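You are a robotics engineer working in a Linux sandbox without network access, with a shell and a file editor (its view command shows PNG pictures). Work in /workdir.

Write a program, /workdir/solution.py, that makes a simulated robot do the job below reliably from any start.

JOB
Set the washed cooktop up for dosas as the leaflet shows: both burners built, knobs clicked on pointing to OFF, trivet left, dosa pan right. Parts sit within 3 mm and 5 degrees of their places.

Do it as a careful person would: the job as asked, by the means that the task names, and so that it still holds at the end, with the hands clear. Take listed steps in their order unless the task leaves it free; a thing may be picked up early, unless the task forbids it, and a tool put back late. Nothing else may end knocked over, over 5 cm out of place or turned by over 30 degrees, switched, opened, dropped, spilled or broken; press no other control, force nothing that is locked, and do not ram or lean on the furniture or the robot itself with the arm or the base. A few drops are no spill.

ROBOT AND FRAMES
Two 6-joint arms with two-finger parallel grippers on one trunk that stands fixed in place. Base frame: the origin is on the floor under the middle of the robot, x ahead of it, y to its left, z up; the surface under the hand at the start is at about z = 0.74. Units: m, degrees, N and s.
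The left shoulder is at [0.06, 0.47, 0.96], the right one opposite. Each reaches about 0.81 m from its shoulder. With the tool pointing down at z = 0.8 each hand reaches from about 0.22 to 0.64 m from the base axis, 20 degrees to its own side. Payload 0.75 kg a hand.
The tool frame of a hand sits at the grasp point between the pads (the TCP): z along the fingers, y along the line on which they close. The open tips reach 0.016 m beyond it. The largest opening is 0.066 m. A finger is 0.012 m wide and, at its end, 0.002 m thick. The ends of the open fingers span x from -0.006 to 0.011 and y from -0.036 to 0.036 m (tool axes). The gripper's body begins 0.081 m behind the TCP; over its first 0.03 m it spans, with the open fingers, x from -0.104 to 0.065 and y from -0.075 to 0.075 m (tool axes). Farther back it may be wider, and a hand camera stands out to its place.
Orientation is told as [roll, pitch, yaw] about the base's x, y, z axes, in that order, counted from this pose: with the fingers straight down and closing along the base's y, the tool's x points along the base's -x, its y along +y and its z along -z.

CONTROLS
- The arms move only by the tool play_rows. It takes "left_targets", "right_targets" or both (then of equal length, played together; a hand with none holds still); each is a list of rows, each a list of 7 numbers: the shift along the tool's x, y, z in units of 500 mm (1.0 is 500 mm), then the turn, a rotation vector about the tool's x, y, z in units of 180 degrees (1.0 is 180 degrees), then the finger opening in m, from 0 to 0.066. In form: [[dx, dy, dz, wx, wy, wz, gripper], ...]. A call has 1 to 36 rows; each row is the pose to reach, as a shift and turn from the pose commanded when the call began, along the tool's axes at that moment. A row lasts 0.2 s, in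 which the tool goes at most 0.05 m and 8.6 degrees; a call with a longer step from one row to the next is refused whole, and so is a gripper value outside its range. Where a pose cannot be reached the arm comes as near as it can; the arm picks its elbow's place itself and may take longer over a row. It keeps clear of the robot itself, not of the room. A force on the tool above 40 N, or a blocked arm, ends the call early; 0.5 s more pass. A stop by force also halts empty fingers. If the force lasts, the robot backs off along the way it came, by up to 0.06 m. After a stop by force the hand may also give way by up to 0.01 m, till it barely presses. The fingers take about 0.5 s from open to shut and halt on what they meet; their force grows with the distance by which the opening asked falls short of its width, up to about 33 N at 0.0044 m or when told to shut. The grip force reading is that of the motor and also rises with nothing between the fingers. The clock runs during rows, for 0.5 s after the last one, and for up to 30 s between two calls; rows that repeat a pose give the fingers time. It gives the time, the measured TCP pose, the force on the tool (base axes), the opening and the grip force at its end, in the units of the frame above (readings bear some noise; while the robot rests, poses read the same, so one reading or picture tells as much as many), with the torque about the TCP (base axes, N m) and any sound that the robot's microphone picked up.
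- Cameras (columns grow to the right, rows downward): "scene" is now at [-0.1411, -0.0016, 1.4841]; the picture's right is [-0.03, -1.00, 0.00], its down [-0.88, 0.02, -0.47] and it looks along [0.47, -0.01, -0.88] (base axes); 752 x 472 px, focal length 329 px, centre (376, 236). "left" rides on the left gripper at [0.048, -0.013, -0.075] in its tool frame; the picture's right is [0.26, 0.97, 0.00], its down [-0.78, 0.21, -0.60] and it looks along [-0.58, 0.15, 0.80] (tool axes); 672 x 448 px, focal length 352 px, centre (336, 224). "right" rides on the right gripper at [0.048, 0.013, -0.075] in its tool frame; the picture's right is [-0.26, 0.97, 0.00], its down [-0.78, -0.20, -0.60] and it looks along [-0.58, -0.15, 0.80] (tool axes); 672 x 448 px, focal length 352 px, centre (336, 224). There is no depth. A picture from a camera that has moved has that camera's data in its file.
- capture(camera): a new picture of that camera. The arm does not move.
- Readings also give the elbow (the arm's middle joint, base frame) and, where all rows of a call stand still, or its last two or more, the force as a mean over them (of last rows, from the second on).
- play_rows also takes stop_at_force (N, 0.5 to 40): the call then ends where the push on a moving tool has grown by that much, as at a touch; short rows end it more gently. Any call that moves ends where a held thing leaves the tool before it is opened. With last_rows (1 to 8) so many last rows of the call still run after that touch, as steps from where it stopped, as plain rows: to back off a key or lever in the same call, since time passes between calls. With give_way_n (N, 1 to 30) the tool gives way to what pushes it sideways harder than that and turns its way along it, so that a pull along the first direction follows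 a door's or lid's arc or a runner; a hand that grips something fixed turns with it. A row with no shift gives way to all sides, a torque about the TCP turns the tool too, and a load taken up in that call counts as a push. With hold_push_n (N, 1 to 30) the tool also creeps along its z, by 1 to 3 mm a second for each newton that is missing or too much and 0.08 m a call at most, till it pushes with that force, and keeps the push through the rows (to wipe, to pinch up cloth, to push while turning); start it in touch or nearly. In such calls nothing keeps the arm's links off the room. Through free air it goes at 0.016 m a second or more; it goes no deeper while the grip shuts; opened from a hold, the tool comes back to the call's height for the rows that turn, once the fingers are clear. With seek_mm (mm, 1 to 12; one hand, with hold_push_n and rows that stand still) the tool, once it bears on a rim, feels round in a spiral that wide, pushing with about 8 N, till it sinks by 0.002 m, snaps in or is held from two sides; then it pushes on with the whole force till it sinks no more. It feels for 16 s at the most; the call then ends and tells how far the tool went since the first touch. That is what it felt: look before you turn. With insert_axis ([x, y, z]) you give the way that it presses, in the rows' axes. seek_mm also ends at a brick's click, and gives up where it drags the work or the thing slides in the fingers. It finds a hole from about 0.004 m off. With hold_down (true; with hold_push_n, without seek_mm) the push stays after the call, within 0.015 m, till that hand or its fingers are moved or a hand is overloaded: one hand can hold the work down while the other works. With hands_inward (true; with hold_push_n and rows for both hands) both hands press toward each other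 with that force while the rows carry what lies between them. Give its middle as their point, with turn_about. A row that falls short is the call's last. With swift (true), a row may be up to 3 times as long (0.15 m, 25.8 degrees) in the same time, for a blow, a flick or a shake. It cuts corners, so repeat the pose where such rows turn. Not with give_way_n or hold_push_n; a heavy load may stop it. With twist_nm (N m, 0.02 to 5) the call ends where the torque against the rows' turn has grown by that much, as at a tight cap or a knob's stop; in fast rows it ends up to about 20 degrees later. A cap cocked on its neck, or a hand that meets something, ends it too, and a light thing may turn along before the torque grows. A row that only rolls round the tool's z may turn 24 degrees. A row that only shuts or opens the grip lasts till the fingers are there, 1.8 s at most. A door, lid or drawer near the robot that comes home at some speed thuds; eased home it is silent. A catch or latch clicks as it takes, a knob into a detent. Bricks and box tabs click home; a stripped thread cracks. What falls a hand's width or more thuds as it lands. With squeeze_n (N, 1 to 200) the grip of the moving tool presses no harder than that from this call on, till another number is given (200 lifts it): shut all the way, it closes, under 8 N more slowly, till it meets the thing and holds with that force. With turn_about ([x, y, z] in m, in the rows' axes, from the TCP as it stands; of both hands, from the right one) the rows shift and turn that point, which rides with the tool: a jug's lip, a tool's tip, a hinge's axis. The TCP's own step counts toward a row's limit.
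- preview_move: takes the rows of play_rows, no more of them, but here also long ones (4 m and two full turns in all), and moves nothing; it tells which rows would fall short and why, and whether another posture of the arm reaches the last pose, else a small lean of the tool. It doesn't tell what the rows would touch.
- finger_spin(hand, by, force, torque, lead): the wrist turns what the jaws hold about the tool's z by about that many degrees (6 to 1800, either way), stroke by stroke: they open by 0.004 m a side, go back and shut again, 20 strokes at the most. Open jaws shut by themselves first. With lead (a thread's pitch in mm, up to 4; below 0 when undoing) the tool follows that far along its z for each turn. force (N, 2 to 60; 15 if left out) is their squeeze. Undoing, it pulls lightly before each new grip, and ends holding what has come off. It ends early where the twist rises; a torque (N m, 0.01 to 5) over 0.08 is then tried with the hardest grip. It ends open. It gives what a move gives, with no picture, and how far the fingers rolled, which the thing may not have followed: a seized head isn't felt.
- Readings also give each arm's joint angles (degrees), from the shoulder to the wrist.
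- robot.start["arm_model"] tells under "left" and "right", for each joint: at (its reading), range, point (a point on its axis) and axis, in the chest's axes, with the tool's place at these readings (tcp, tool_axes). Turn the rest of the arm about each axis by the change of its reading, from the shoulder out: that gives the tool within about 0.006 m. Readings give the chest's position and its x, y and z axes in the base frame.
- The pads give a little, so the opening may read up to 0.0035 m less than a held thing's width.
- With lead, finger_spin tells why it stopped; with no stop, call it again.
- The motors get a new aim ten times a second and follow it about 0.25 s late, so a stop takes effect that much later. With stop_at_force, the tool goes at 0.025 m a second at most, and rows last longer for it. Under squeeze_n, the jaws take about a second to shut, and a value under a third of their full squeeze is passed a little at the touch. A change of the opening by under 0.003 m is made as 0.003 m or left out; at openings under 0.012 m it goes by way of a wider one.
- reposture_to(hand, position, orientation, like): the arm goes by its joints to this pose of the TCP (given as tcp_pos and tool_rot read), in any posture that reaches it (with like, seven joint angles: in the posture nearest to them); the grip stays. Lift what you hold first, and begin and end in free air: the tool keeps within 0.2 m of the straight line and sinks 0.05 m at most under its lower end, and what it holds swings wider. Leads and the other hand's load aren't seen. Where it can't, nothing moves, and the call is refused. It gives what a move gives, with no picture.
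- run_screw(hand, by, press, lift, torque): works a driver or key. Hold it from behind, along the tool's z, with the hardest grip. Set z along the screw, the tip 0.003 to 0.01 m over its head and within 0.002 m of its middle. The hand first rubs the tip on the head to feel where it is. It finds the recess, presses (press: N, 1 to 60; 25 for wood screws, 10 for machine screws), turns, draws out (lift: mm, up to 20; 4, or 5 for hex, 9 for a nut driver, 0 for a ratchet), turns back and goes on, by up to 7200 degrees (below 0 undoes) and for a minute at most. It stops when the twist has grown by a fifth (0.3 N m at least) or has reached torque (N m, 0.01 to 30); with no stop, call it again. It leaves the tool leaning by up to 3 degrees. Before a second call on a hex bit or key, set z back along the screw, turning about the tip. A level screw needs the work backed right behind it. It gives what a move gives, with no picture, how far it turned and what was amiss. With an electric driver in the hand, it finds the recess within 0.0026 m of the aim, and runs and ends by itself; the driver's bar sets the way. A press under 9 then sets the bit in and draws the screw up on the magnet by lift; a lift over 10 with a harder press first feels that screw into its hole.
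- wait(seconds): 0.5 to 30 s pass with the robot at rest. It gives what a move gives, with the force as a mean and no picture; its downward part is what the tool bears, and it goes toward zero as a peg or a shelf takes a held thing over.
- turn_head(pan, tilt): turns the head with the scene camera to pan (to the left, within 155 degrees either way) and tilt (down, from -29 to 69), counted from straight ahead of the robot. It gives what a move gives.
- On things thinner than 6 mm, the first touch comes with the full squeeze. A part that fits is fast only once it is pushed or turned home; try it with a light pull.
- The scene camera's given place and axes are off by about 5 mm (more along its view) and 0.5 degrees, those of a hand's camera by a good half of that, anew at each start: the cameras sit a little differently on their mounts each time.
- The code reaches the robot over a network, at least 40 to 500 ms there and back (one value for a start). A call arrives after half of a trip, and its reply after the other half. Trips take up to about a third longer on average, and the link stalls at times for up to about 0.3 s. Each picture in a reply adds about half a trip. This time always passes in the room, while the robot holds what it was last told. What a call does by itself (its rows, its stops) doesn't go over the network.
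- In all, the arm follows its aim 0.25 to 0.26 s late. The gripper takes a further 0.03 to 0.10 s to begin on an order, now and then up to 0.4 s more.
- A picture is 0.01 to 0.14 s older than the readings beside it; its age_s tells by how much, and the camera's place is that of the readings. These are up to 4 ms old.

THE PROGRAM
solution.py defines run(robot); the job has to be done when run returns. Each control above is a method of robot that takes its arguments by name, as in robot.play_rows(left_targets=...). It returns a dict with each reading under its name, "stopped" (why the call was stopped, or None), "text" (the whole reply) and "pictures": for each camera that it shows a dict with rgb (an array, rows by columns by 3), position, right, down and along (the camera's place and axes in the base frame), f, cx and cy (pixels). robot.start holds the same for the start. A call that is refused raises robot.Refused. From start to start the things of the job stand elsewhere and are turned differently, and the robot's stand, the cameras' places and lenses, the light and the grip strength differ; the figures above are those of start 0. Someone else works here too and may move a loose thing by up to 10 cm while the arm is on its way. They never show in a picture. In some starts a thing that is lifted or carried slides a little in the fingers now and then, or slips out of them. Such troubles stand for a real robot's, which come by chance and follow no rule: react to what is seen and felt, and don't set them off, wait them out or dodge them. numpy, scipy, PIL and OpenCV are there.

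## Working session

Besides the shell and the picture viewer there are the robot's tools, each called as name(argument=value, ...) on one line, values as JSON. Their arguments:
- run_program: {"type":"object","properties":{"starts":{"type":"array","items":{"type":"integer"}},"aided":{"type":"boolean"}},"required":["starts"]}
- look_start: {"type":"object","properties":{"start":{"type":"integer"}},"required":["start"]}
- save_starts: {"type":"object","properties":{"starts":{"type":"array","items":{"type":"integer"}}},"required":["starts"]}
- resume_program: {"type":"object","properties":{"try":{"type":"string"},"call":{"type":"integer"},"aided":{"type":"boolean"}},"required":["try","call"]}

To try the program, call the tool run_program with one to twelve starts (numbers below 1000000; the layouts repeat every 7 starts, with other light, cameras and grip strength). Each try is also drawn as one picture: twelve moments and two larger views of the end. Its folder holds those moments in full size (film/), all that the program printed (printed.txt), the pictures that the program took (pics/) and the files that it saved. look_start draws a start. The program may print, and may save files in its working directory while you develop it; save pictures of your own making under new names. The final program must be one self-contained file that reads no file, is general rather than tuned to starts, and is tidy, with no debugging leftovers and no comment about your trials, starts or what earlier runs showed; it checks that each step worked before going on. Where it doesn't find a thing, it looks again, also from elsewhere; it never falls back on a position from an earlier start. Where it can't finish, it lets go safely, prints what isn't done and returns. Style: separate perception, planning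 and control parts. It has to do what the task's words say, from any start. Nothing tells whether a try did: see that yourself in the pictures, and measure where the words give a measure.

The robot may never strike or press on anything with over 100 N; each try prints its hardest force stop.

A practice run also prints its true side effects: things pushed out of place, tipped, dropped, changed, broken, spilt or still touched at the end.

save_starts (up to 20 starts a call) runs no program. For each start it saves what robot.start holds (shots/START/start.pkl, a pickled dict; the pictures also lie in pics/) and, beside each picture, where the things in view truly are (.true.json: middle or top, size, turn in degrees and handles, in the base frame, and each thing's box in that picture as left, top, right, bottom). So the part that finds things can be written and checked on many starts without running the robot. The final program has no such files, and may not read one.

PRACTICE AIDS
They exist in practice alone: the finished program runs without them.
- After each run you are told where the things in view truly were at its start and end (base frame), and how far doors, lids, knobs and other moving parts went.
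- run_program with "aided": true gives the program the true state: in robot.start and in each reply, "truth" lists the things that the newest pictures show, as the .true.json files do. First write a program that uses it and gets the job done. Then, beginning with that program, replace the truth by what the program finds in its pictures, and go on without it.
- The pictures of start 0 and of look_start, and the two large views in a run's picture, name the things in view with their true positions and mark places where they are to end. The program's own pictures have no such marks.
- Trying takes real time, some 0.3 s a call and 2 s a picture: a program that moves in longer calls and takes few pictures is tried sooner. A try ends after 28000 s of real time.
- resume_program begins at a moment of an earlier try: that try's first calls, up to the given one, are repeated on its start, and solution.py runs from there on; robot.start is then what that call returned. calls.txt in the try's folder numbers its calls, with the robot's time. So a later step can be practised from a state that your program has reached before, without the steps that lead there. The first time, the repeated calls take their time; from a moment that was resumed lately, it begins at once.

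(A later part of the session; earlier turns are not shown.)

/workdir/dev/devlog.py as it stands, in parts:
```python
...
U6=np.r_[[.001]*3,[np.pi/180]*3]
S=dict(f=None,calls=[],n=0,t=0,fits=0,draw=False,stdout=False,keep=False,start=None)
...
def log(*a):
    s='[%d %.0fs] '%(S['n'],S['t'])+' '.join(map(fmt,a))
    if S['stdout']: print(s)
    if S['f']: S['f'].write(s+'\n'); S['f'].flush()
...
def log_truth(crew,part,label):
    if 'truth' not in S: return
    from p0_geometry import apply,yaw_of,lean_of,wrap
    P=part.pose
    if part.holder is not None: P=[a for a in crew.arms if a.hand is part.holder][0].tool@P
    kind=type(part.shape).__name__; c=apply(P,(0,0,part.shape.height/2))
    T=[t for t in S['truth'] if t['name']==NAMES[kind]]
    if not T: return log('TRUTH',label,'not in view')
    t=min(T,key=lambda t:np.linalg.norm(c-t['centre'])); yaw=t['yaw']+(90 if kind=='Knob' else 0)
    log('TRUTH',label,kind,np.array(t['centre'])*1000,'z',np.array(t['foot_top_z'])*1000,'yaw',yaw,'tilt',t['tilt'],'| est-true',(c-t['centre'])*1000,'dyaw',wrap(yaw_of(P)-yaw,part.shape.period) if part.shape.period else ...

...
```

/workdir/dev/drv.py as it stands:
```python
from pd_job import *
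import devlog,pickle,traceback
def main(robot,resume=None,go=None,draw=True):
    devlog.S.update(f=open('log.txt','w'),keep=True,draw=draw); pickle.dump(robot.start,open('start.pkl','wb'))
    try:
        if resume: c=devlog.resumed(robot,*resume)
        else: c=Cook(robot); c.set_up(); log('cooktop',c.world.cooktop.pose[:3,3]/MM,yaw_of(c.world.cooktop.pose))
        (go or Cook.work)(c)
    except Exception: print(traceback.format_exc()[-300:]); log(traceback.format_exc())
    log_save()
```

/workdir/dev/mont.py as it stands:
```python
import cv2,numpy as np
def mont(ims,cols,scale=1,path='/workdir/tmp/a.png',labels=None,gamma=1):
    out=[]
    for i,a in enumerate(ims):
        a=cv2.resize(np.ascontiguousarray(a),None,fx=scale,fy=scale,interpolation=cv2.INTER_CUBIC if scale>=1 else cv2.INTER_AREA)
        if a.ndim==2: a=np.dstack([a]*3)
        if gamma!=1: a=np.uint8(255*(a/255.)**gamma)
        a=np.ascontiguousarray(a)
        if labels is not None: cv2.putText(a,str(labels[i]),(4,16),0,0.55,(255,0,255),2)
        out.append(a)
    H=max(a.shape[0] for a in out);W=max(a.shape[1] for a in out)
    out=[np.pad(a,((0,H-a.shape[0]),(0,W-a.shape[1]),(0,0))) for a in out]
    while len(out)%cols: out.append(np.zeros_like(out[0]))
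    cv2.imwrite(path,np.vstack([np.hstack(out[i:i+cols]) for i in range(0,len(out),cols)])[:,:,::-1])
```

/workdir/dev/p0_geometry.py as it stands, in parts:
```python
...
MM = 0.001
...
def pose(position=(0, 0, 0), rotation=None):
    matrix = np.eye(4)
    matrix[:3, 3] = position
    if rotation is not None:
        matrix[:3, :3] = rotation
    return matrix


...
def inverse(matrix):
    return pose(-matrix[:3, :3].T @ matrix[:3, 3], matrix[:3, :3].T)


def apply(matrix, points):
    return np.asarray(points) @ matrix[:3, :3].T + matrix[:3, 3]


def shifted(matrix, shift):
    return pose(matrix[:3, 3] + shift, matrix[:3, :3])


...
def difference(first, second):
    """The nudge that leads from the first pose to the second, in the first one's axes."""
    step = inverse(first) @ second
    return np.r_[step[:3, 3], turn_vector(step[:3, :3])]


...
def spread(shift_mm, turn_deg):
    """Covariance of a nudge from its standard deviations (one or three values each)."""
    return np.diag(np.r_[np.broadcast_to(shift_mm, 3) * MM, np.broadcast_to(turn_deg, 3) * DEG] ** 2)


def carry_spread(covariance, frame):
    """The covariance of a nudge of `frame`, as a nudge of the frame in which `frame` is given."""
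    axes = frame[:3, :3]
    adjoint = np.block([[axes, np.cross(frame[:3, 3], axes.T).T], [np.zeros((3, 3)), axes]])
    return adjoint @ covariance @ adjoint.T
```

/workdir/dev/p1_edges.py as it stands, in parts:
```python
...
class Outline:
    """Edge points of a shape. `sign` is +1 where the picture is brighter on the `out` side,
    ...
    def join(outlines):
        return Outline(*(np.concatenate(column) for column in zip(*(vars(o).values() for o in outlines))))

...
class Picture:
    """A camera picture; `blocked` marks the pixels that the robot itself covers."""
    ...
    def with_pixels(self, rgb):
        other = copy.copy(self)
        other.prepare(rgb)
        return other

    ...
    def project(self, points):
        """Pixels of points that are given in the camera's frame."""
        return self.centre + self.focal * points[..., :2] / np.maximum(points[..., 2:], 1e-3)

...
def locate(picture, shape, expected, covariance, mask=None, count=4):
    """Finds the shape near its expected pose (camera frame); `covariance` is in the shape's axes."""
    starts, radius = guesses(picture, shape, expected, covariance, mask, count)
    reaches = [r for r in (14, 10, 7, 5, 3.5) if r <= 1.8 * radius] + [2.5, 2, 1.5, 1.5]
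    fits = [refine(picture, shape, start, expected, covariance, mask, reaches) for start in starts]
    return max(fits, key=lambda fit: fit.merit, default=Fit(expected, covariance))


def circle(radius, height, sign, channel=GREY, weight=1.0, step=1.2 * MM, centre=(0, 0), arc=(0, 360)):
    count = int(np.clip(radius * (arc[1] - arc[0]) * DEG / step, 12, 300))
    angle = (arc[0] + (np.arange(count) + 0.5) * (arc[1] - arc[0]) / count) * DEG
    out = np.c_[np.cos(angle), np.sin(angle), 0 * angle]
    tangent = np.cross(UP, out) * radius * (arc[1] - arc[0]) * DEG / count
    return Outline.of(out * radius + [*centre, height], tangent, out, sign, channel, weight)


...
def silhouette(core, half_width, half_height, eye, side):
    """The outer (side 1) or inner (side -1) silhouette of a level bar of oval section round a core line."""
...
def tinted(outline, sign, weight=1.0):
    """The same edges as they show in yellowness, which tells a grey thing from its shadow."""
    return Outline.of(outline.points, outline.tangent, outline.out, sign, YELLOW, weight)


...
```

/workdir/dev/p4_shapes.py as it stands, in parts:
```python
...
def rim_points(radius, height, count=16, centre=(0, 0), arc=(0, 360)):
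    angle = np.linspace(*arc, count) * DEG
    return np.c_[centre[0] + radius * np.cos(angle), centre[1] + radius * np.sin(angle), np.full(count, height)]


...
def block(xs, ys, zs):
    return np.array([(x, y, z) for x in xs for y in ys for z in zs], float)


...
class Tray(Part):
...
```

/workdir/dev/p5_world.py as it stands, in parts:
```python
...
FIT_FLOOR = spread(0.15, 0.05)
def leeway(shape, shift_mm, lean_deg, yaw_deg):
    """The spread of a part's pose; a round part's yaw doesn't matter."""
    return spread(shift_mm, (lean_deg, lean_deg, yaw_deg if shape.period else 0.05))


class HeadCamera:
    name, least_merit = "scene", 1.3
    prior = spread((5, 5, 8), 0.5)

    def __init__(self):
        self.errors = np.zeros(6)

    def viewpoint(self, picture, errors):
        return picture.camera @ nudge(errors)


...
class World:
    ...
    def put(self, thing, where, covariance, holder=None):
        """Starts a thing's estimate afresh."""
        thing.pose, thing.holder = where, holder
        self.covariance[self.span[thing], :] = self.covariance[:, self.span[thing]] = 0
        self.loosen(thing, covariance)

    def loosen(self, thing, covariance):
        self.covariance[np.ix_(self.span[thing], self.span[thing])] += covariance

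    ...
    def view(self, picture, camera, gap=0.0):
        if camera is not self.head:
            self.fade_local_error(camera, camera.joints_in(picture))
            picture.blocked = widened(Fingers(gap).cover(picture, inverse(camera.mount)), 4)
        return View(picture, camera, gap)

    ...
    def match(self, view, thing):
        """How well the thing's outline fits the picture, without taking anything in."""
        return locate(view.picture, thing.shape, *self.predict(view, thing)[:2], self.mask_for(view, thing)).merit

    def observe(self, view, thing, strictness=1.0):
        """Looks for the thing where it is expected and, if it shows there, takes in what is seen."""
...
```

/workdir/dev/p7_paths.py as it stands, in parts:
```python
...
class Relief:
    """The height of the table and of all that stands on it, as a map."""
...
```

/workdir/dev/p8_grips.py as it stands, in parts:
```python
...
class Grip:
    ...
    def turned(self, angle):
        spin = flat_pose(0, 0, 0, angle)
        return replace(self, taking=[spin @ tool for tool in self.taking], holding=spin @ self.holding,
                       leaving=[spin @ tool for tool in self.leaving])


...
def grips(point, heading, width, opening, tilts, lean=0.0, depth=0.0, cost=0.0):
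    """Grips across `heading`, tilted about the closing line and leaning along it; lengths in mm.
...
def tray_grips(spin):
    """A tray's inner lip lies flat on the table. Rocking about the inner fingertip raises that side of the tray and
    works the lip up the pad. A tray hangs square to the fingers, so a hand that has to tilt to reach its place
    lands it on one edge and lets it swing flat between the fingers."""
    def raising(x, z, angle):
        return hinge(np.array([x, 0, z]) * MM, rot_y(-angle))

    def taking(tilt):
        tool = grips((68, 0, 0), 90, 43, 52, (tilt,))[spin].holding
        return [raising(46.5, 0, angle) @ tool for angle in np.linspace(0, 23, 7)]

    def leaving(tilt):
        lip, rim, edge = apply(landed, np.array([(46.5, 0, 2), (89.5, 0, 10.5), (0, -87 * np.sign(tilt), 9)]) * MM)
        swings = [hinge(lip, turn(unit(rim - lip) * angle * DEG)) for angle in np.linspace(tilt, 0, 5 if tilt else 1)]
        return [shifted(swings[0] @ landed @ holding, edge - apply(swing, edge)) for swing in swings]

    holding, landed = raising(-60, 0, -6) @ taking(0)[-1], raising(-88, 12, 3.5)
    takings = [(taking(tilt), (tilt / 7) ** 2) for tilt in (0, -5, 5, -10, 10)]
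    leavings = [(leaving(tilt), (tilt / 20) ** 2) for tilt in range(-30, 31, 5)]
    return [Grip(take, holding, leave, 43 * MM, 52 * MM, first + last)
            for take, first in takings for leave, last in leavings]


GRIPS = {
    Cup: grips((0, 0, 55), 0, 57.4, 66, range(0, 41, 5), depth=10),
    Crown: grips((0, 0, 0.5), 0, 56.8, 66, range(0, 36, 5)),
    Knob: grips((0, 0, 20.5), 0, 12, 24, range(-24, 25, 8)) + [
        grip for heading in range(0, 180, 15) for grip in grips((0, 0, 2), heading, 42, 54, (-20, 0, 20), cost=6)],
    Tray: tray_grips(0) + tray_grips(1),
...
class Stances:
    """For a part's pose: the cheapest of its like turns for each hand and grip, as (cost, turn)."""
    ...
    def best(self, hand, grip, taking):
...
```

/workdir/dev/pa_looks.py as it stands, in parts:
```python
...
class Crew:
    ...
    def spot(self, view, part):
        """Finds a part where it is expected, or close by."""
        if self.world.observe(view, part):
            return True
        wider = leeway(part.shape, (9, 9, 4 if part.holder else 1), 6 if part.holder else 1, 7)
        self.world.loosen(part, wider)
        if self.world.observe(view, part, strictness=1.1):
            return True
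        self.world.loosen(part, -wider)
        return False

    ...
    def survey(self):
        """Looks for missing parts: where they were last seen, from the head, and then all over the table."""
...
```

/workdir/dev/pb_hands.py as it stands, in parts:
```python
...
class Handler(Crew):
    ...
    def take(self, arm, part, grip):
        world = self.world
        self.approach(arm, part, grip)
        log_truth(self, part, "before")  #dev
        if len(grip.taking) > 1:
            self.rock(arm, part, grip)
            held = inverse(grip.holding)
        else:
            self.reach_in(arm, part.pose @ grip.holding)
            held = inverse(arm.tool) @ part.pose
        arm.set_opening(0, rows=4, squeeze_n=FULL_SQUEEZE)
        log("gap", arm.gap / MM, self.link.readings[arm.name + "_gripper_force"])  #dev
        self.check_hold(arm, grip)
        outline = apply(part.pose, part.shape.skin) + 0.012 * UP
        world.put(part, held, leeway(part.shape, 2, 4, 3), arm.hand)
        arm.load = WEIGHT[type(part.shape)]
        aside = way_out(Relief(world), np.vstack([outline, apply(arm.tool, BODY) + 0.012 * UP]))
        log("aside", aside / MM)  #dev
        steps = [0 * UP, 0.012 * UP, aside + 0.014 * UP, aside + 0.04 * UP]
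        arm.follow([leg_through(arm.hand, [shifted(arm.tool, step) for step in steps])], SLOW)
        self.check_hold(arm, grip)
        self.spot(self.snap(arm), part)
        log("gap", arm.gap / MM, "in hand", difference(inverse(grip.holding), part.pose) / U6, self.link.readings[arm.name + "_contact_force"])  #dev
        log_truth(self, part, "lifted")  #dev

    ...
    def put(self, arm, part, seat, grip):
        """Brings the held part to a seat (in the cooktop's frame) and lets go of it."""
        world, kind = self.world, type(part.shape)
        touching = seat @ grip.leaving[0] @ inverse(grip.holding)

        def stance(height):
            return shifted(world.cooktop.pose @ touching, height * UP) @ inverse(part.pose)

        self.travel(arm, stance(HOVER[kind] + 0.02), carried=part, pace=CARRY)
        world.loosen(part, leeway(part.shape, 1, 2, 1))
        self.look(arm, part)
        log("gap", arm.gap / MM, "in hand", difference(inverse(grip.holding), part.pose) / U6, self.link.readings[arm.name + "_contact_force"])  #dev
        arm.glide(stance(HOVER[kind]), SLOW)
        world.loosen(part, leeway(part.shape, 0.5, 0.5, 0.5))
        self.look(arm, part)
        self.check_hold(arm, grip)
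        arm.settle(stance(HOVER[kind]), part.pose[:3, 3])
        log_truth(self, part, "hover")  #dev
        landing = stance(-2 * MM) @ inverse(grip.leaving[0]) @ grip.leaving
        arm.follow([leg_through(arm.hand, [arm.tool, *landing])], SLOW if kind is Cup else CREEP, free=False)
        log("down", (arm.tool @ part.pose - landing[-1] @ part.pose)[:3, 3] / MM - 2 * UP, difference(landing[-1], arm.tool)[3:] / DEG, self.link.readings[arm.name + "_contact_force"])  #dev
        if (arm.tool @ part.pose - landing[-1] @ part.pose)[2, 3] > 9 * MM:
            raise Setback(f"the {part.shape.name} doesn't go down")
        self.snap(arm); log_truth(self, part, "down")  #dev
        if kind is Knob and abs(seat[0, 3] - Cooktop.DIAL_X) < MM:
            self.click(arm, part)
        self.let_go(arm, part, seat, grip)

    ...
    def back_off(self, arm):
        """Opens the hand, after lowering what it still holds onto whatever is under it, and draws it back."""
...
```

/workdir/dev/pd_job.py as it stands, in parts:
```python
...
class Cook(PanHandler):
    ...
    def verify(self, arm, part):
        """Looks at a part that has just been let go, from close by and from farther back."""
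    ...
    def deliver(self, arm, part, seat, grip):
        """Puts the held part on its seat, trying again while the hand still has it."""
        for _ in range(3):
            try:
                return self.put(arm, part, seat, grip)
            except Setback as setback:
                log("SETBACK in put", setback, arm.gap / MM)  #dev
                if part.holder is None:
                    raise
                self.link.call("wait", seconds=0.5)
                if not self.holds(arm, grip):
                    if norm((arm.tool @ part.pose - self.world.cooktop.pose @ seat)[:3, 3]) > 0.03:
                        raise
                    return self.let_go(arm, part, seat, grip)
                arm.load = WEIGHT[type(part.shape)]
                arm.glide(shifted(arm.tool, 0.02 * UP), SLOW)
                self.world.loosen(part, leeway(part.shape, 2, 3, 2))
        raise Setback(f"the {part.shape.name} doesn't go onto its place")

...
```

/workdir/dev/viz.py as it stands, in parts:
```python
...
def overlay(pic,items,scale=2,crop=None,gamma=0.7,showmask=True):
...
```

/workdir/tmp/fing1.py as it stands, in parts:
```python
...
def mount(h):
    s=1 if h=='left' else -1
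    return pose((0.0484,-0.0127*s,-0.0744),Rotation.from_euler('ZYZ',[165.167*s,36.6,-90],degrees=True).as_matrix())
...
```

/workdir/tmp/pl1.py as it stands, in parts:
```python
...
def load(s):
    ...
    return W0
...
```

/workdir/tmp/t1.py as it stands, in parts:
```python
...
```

```bash
cd /workdir && cat > tmp/t2.py <<'EOF'
exec(open('/workdir/tmp/t1.py').read().split("g=GRIPS")[0])
from mont import mont
def pic(n): return Picture(L[n-1][2]['pictures']['left'])
out=[]
part=[p for p in W.parts if type(p.shape) is Tray and p.pose[1,3]>0][0]
for n in (79,81):
    v=W.view(pic(n),h,.066 if n==79 else .052); W.observe(v,part)
def draw(p,placed,circles,crop,s):
    a=cv2.resize(p.rgb,None,fx=s,fy=s,interpolation=cv2.INTER_CUBIC)
    for (r,z),col in circles:
        for u in p.project(apply(placed,rim_points(r*MM,z*MM,200))): cv2.circle(a,tuple(np.int32((u+.5)*s)),1,col,-1)
    x0,y0,x1,y1=np.array(crop)*s; return a[y0:y1,x0:x1]
C=[((46.5,1.5),(255,0,0)),((89.5,10.5),(255,0,0)),((89.5,0),(0,0,255))]
out.append(draw(v.picture,inverse(v.eye)@part.pose,C,(0,0,672,448),2))
cv2.imwrite('/workdir/tmp/a.png',out[0][:,:,::-1])
EOF
python3 tmp/t2.py
```

```text
(no output)
```

View /workdir/tmp/a.png

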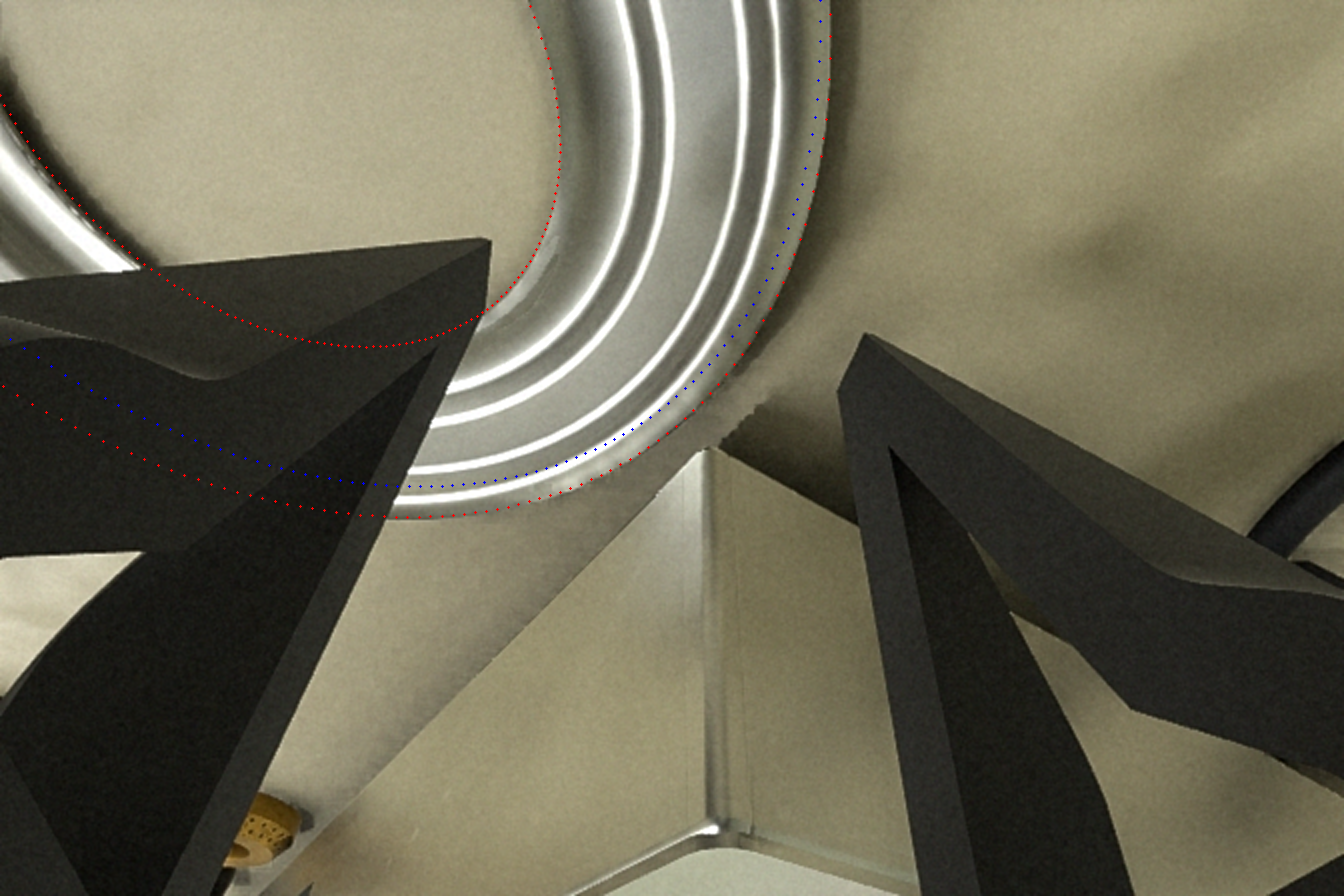

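```bash
cd /workdir && grep -H "TRUTH.*Tray\|TRUTH.*tray" runs/0[12]*/log.txt | grep "8[23][0-9]\.\]" | cut -c6-150 | tail -12; python3 - <<'EOF'
import pickle,glob
for f in sorted(glob.glob('/workdir/runs/02[3-9]*/log.pkl')):
    L=pickle.load(open(f,'rb')); last=None
    for i,(n,k,r) in enumerate(L):
        for t in r.get('truth',[]):
            if 'tray' in t['name'] and .81<t['centre'][2]<.85 and abs(t['centre'][0]-.6)<.06 and (t['centre'],t['tilt'])!=last: last=(t['centre'],t['tilt']); print(f[14:24],i+1,t['centre'],t['tilt'],t['foot_top_z'])
EOF
```

```text
019_start0/log.txt:[72 143s] TRUTH lifted Tray [ 311. -560.  809.] z [779. 839.] yaw -88 tilt 12 | est-true [ 11.98   0.36 -60.31] dyaw 0 lean 0.
019_start0/log.txt:[74 149s] TRUTH later Tray [ 311. -560.  809.] z [779. 839.] yaw -88 tilt 12 | est-true [ 11.98   0.36 -60.31] dyaw 0 lean 0.8
026_start0/log.txt:[93 231s] TRUTH lifted Tray [298. 227. 785.] z [731. 838.] yaw -79 tilt 26 | est-true [ 4.36 -6.16  2.81] dyaw 0 lean 21.4
026_start0 112 [0.587, 0.084, 0.849] 4 [0.835, 0.862]
026_start0 114 [0.586, 0.085, 0.847] 5 [0.832, 0.863]
026_start0 115 [0.584, 0.086, 0.83] 0 [0.823, 0.838]
```

```bash
cd /workdir/dev && python3 - <<'EOF'
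s=open('p0_geometry.py').read()
a=s.index("def carry_spread(")
s=s[:a]+'''def adjoint(frame):
    """Turns a nudge of `frame` into the same motion as a nudge of the frame in which `frame` is given."""
    axes = frame[:3, :3]
    return np.block([[axes, np.cross(frame[:3, 3], axes.T).T], [np.zeros((3, 3)), axes]])


def carry_spread(covariance, frame):
    return adjoint(frame) @ covariance @ adjoint(frame).T
'''
open('p0_geometry.py','w').write(s)
s=open('p5_world.py').read()
s=s.replace('''        """Starts a thing's estimate afresh."""
        thing.pose, thing.holder = where, holder
        self.covariance[self.span[thing], :] = self.covariance[:, self.span[thing]] = 0
        self.loosen(thing, covariance)
''','''        """Starts a thing's estimate afresh. That of a free part is relative to the cooktop."""
        thing.pose, thing.holder = where, holder
        own, cooktop = self.span[thing], self.span[self.cooktop]
        free = holder is None and thing is not self.cooktop
        tie = adjoint(inverse(where) @ self.cooktop.pose) if free else np.zeros((6, 6))
        self.covariance[own, :] = tie @ self.covariance[cooktop, :]
        self.covariance[:, own] = self.covariance[:, cooktop] @ tie.T
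        self.loosen(thing, covariance)
''')
s=s.replace('''class HeadCamera:''','''def slack(held, shift_mm, turn_deg):
    """The spread of a held part's pose, from how it may shift and turn about the fingertips, in tool axes."""
    return carry_spread(spread(shift_mm, turn_deg), inverse(held) @ pose((0.004, 0, 0.008))) + FIT_FLOOR


class HeadCamera:''')
open('p5_world.py','w').write(s)
s=open('p8_grips.py').read()
s=s.replace('''    holding, landed = raising(-60, 0, -6) @ taking(0)[-1], raising(-88, 12, 3.5)
''','''    holding, landed = grips((68, 0, 7), 90, 43, 52, (0,), lean=-17, depth=10.7)[spin].holding, raising(-88, 12, 3.5)
''')
open('p8_grips.py','w').write(s)
s=open('pb_hands.py').read()
s=s.replace("world.put(part, held, leeway(part.shape, 2, 4, 3), arm.hand)","world.put(part, held, slack(held, (1.5, 1.5, 2), (3, 4, 4)), arm.hand)")
s=s.replace("world.loosen(part, leeway(part.shape, 1, 2, 1))","world.loosen(part, slack(part.pose, 1, (1, 3, 1)))")
s=s.replace("world.loosen(part, leeway(part.shape, 0.5, 0.5, 0.5))","world.loosen(part, slack(part.pose, 0.5, 0.5))")
open('pb_hands.py','w').write(s)
s=open('pd_job.py').read()
s=s.replace("self.world.loosen(part, leeway(part.shape, 2, 3, 2))","self.world.loosen(part, slack(part.pose, 2, 4))")
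open('pd_job.py','w').write(s)
s=open('pa_looks.py').read()
s=s.replace("wider = leeway(part.shape, (9, 9, 4 if part.holder else 1), 6 if part.holder else 1, 7)","wider = slack(part.pose, (6, 2, 5), 7) if part.holder else leeway(part.shape, (9, 9, 1), 1, 7)")
open('pa_looks.py','w').write(s)
s=open('devlog.py').read()
s=s.replace("""    log('TRUTH',label,kind,""","""    if 'off' in S and part.holder is not None:
        from p0_geometry import inverse
        T=inverse(P@inverse(part.pose)); log('INHAND',label,'true',apply(T,np.array(t['centre'])+S['off'])*1000,'est',apply(T,c)*1000)
    if label=='before': S['off']=c-t['centre']
    log('TRUTH',label,kind,""")
open('devlog.py','w').write(s)
EOF
python3 - <<'EOF'
import sys; sys.path.insert(0,'/workdir/dev')
from drv import *
g=GRIPS[Tray][0]; print(apply(inverse(g.holding),(0,0,.007))/MM, difference(g.holding,g.taking[-1])/U6)
EOF
cat > e4.py <<'EOF'
from drv import *
def go(c):
    W=c.world; T=sorted([p for p in W.parts if type(p.shape) is Tray],key=lambda p:p.pose[1,3])
    G=GRIPS[Tray]; pick=lambda spin,k:G[spin*65+k*13+6]
    for arm,part,todo in ((c.arms[1],T[0],[(0,0),(1,0),(0,1),(1,1),(0,2),(1,2),(0,0),(1,0)]),):
        for spin,k in todo:
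            g=pick(spin,k); cost,a=Stances(Relief(W,[part]),part.shape,part.pose).best(arm.hand,g,True)
            log('===== trial',spin,(0,-5,5,-10,10)[k],cost,a)
            g=g.turned(a); seat=inverse(W.cooktop.pose)@part.pose
            try: c.take(arm,part,g); c.put(arm,part,seat,g); c.verify(arm,part); log('moved',difference(W.cooktop.pose@seat,part.pose)/U6)
            except Setback as e: log('SETBACK',e); c.back_off(arm); c.survey()
EOF
cat > ../solution.py <<'EOF'
import sys; sys.path.insert(0,'/workdir/dev')
from e4 import *
def run(robot): main(robot,('033',76),go)
EOF
```

```text
[  4.2   65.03 -14.58] [  0.     2.9  -12.45   6.    -0.     0.  ]
```

resume_program(try="033_start1", call=76, aided=true)

```text
start 1: the program ran to its end; ended at 548 s after 193 calls; force stops 0; side effects: none; picture: runs/034_start1/film.png
truly, at the start (base frame, m): burner cup middle [0.344, 0.085, 0.776], turned -83.0 degrees; washed drip tray middle [0.289, 0.223, 0.747], turned -90.0 degrees; brass burner crown middle [0.353, -0.101, 0.748], turned -107.0 degrees; washed pan support middle [0.608, 0.325, 0.755], turned -50.0 degrees; burner cup middle [0.347, -0.003, 0.776], turned -85.0 degrees; washed drip tray middle [0.308, -0.495, 0.747], turned -98.0 degrees; brass burner crown middle [0.241, -0.068, 0.748], turned -107.0 degrees; washed pan support middle [0.329, 0.466, 0.755], turned -42.0 degrees; washed trivet middle [0.339, -0.311, 0.745], turned -91.0 degrees; washed dosa pan middle [0.62, -0.458, 0.753], turned -3.0 degrees; cooktop knob middle [0.235, 0.076, 0.756], turned -50.0 degrees; cooktop knob middle [0.351, -0.191, 0.756], turned -138.0 degrees
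truly, at the end (base frame, m): burner cup middle [0.585, 0.085, 0.8], turned -118.0 degrees; washed drip tray middle [0.289, 0.223, 0.747], turned -90.0 degrees; brass burner crown middle [0.353, -0.101, 0.748], turned -107.0 degrees; washed pan support middle [0.608, 0.325, 0.755], turned -50.0 degrees; burner cup middle [0.585, -0.185, 0.8], turned -75.0 degrees; washed drip tray middle [0.34, -0.481, 0.747], turned -98.0 degrees; brass burner crown middle [0.241, -0.068, 0.748], turned -107.0 degrees; washed pan support middle [0.329, 0.466, 0.755], turned -42.0 degrees; washed trivet middle [0.339, -0.311, 0.745], turned -91.0 degrees; washed dosa pan middle [0.62, -0.458, 0.753], turned -3.0 degrees; cooktop knob middle [0.235, 0.076, 0.756], turned -50.0 degrees; cooktop knob middle [0.351, -0.191, 0.756], turned -138.0 degrees
```

```bash
cd /workdir && grep "trial\|INHAND\|SETBACK\|STOP\|moved\|^.*\] gap.*hand" runs/034*/log.txt | grep -v "INHAND down" | cut -c1-130
```

```text
[76 0s] ===== trial 0 0 0.327 290
[88 218s] gap 40.8 in hand [ 3.94 -0.33 -0.02 -4.25  0.54 -2.83] [-0.6, 0.8, -3.2]
[88 218s] INHAND lifted true [  0.48  63.9  -12.26] est [  0.36  63.9  -14.2 ]
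[90 221s] gap 40.8 in hand [ 3.59 -0.3  -0.23 -4.58  0.32 -2.65] [1.0, 0.7, -2.7]
[95 230s] INHAND hover true [  0.44  63.89 -12.4 ] est [  0.68  64.24 -13.87]
[103 242s] moved [-2.7  -0.78 -0.44 -0.48  0.31  0.  ]
[103 242s] ===== trial 1 0 0.327 50
[114 269s] gap 41.3 in hand [-4.62  1.4  -2.76  0.74 -2.3  -3.43] [1.3, 0.9, -2.4]
[114 269s] INHAND lifted true [ -0.73 -63.26 -14.58] est [  8.8  -67.89 -12.56]
[116 271s] gap 41.3 in hand [-4.43  0.73 -1.91  1.12 -1.27 -2.99] [-3.5, -0.5, -3.1]
[118 274s] INHAND hover true [ -0.63 -62.69 -14.63] est [  8.38 -67.75 -13.46]
[126 286s] moved [10.2   0.79  0.66 -0.79 -0.36 -0.  ]
[126 286s] ===== trial 0 -5 0.327 250
[137 310s] gap 41.1 in hand [ 0.53 -1.21  1.36 -2.21 -4.34 -0.41] [3.2, -0.9, -2.8]
[137 310s] INHAND lifted true [  2.7   63.31 -16.42] est [  3.88  63.8  -15.6 ]
[139 312s] gap 41.1 in hand [ 0.5  -1.12  1.15 -2.48 -4.36 -0.34] [-2.9, 0.2, 0.2]
[141 315s] INHAND hover true [  1.83  63.28 -15.86] est [  3.91  64.01 -15.49]
[149 328s] moved [ 6.22  7.58 -0.58  0.22  0.47  0.  ]
[149 328s] ===== trial 1 -5 0.587 70
[160 352s] gap 41.9 in hand [-1.21  1.3   2.44  1.21  4.83 -0.91] [-1.2, 0.6, 0.7]
[160 352s] INHAND lifted true [  4.46 -62.98 -15.37] est [  5.17 -63.49 -16.63]
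[162 354s] gap 41.9 in hand [-1.21  1.3   2.37  1.27  4.76 -0.92] [0.8, -0.2, -0.2]
[164 357s] INHAND hover true [  4.06 -62.69 -15.09] est [  5.3  -63.61 -16.47]
[172 370s] moved [-0.12 -7.55 -0.39 -0.4   1.46 -0.  ]
[172 370s] ===== trial 0 5 0.37 290
[184 396s] gap 42.6 in hand [ 1.08  0.11  2.85 -0.92  3.3  -1.  ] [-0.5, 0.9, -3.1]
[184 396s] INHAND lifted true [  2.49  63.39 -15.68] est [  2.73  63.91 -17.21]
[186 398s] gap 42.6 in hand [ 1.17  0.11  2.94 -0.88  3.38 -1.05] [-2.8, 0.6, -2.7]
[188 401s] INHAND hover true [  2.01  63.07 -15.12] est [  2.58  63.91 -17.04]
[196 413s] moved [-0.84  3.1  -0.26  0.01 -0.15 -0.  ]
[196 413s] ===== trial 1 5 0.327 30
[207 439s] gap 41.6 in hand [-3.31 -3.77 -0.89 -1.12 -0.79  1.15] [2.5, -1.4, -1.5]
[207 439s] INHAND lifted true [  4.13 -63.51 -16.04] est [  2.76 -69.85 -15.12]
[209 441s] gap 41.6 in hand [-3.05 -4.2  -0.77 -0.72 -0.35  1.5 ] [0.2, 1.2, 1.2]
[213 448s] INHAND hover true [  4.72 -63.37 -15.29] est [  2.23 -69.78 -15.3 ]
[221 461s] moved [11.15  7.81  0.83  0.51  0.46 -0.  ]
[221 461s] ===== trial 0 0 0.327 250
[232 485s] gap 40.8 in hand [-5.13 -2.22 -4.16 -4.28 -5.06  3.47] [2.8, 0.7, -1.6]
[232 485s] INHAND lifted true [  4.19  63.02 -16.77] est [ 9.03 62.83 -9.51]
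[234 488s] gap 40.8 in hand [-5.02 -2.26 -4.52 -4.53 -5.2   3.46] [1.7, 0.0, -0.5]
[236 490s] INHAND hover true [  4.26  62.74 -16.43] est [ 8.94 62.96 -9.15]
[244 503s] moved [ 3.88 -3.13 -0.6  -0.21 -0.68 -0.  ]
[244 503s] ===== trial 1 0 0.327 60
[256 528s] gap 42.9 in hand [-0.5   0.8  -1.23  3.68  1.09 -0.47] [3.5, 0.7, -1.5]
[256 528s] INHAND lifted true [  3.11 -64.45 -15.26] est [  4.7  -65.28 -13.36]
[258 531s] gap 42.9 in hand [-0.89  0.77  1.59  0.85  1.2  -0.81] [-2.0, -1.5, -0.8]
[261 536s] INHAND hover true [  4.22 -64.08 -14.78] est [  5.21 -64.27 -16.29]
[269 548s] moved [ 5.3   2.55 -0.16 -0.11 -0.44 -0.  ]
```

```bash
cd /workdir && cat > tmp/t3.py <<'EOF'
import sys,pickle,glob,re; sys.path.insert(0,'/workdir/dev')
from drv import *
from mont import mont
from viz import overlay
n,c=pickle.load(open('/workdir/runs/033_start1/state_076.pkl','rb')); W=c.world
D=[]
L=pickle.load(open('/workdir/runs/034_start1/log.pkl','rb'))
for l in open('/workdir/runs/034_start1/log.txt'):
    m=re.match(r'\[(\d+) .*INHAND (lifted|hover) true \[(.*?)\]',l)
    if m:
        i=int(m[1])-77
        while L[i][0]!='capture': i-=1
        j=i
        while 'right_finger_gap' not in L[j][2]: j-=1
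        D.append(('right',L[i][2]['pictures']['right'],L[j][2]['right_finger_gap'],np.array(m[3].split(),float)))
L=pickle.load(open('/workdir/runs/033_start1/log.pkl','rb'))
for i in (89,91,93): D.append(('left',L[i-1][2]['pictures']['left'],.0415,np.array([-3.3,-64.8,-14.4])))
class Lip(Tray):
    def outline(s,eye): e=silhouette(s.LIP,0.0024,0.0024,eye,-1); e=replace(e,sign=0*e.sign); return Outline.join([e,tinted(e,0,.5)])
class Uns(Tray):
    def outline(s,eye): e=Tray.outline(s,eye); return replace(e,sign=0*e.sign)
def opened(p,r):
    return p.with_pixels(cv2.morphologyEx(p.rgb,cv2.MORPH_OPEN,cv2.getStructuringElement(cv2.MORPH_ELLIPSE,(2*r+1,)*2)))
ims=[]; E={}
for side,pd,gap,true in D:
    h=W.hands[side]; held=inverse(GRIPS[Tray][0 if true[1]>0 else -1].holding); held=shifted(held,np.array([-1.5,-1.5*np.sign(true[1]),-.5])*MM)
    for name,shape,r in (('cur',Tray(),0),('lip',Lip(),0),('uns',Uns(),0),('open',Tray(),12),('openuns',Uns(),12)):
        p=Picture(pd); p=opened(p,r) if r else p; v=W.view(p,h,gap)
        f=locate(p,shape,inverse(h.mount)@held,slack(held,(1.5,.5,1.2),(1.2,3,3)),p.blocked)
        e=apply(h.mount@f.pose,(0,0,.007))/MM-true; E.setdefault(name,[]).append((*e,f.support))
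        if name=='uns': ims.append(overlay(p,[(shape,f.pose,p.blocked)],1))
    E.setdefault('nom',[]).append((*(apply(held,(0,0,.007))/MM-true),0))
for k,v in E.items(): v=np.array(v); print(k,'rms',np.sqrt((v[:,:3]**2).mean(0)),'sup',v[:,3].min().round(2),v[:,3].mean().round(2),'\n   ',v[:,0].round(1))
mont(ims[0:16:2]+ims[16:17],3,.7)
EOF
python3 tmp/t3.py
```

```text
cur rms [2.02 0.56 1.51] sup 0.44 0.56 
    [-0.2  0.5  1.3  0.4  0.7  0.9  0.7  0.3 -0.2  0.   1.5  0.6  0.9  0.4  1.1  0.2 -0.   5.6  6.1]
lip rms [1.52 0.74 1.57] sup 0.48 0.62 
    [-0.4  0.   1.2  1.1  3.9  1.8  0.3  0.5 -0.8 -0.3  1.5  0.9  3.6  0.7  1.9  0.7 -0.2 -0.4 -0.2]
uns rms [1.19 0.54 1.77] sup 0.49 0.65 
    [-0.   0.7  1.5  1.3  0.7  1.8  0.8  1.2 -0.1 -0.1  1.6  0.3  3.1  0.8  1.9  0.8 -0.1 -0.3 -0.2]
open rms [3.08 0.53 1.34] sup 0.24 0.42 
    [-0.4 -0.6  1.4  1.1  1.2  1.8  0.7  1.  -0.2 -0.7  1.5  1.   1.3  1.   1.6  0.  -0.1  7.6 10.2]
openuns rms [1.11 0.61 1.37] sup 0.31 0.49 
    [-0.6 -0.5  1.5  1.3  1.2  2.4  0.8  1.1 -0.3 -0.3  1.6  0.8  1.3  1.2  1.8  0.6 -0.1 -0.3  0.3]
nom rms [2.91 0.7  1.16] sup 0.0 0.0 
    [ 2.2  2.3  3.4  3.3  0.   0.9 -1.8 -1.4  0.2  0.7 -1.4 -2.  -1.5 -1.6 -0.4 -1.5  6.   6.   6. ]
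```

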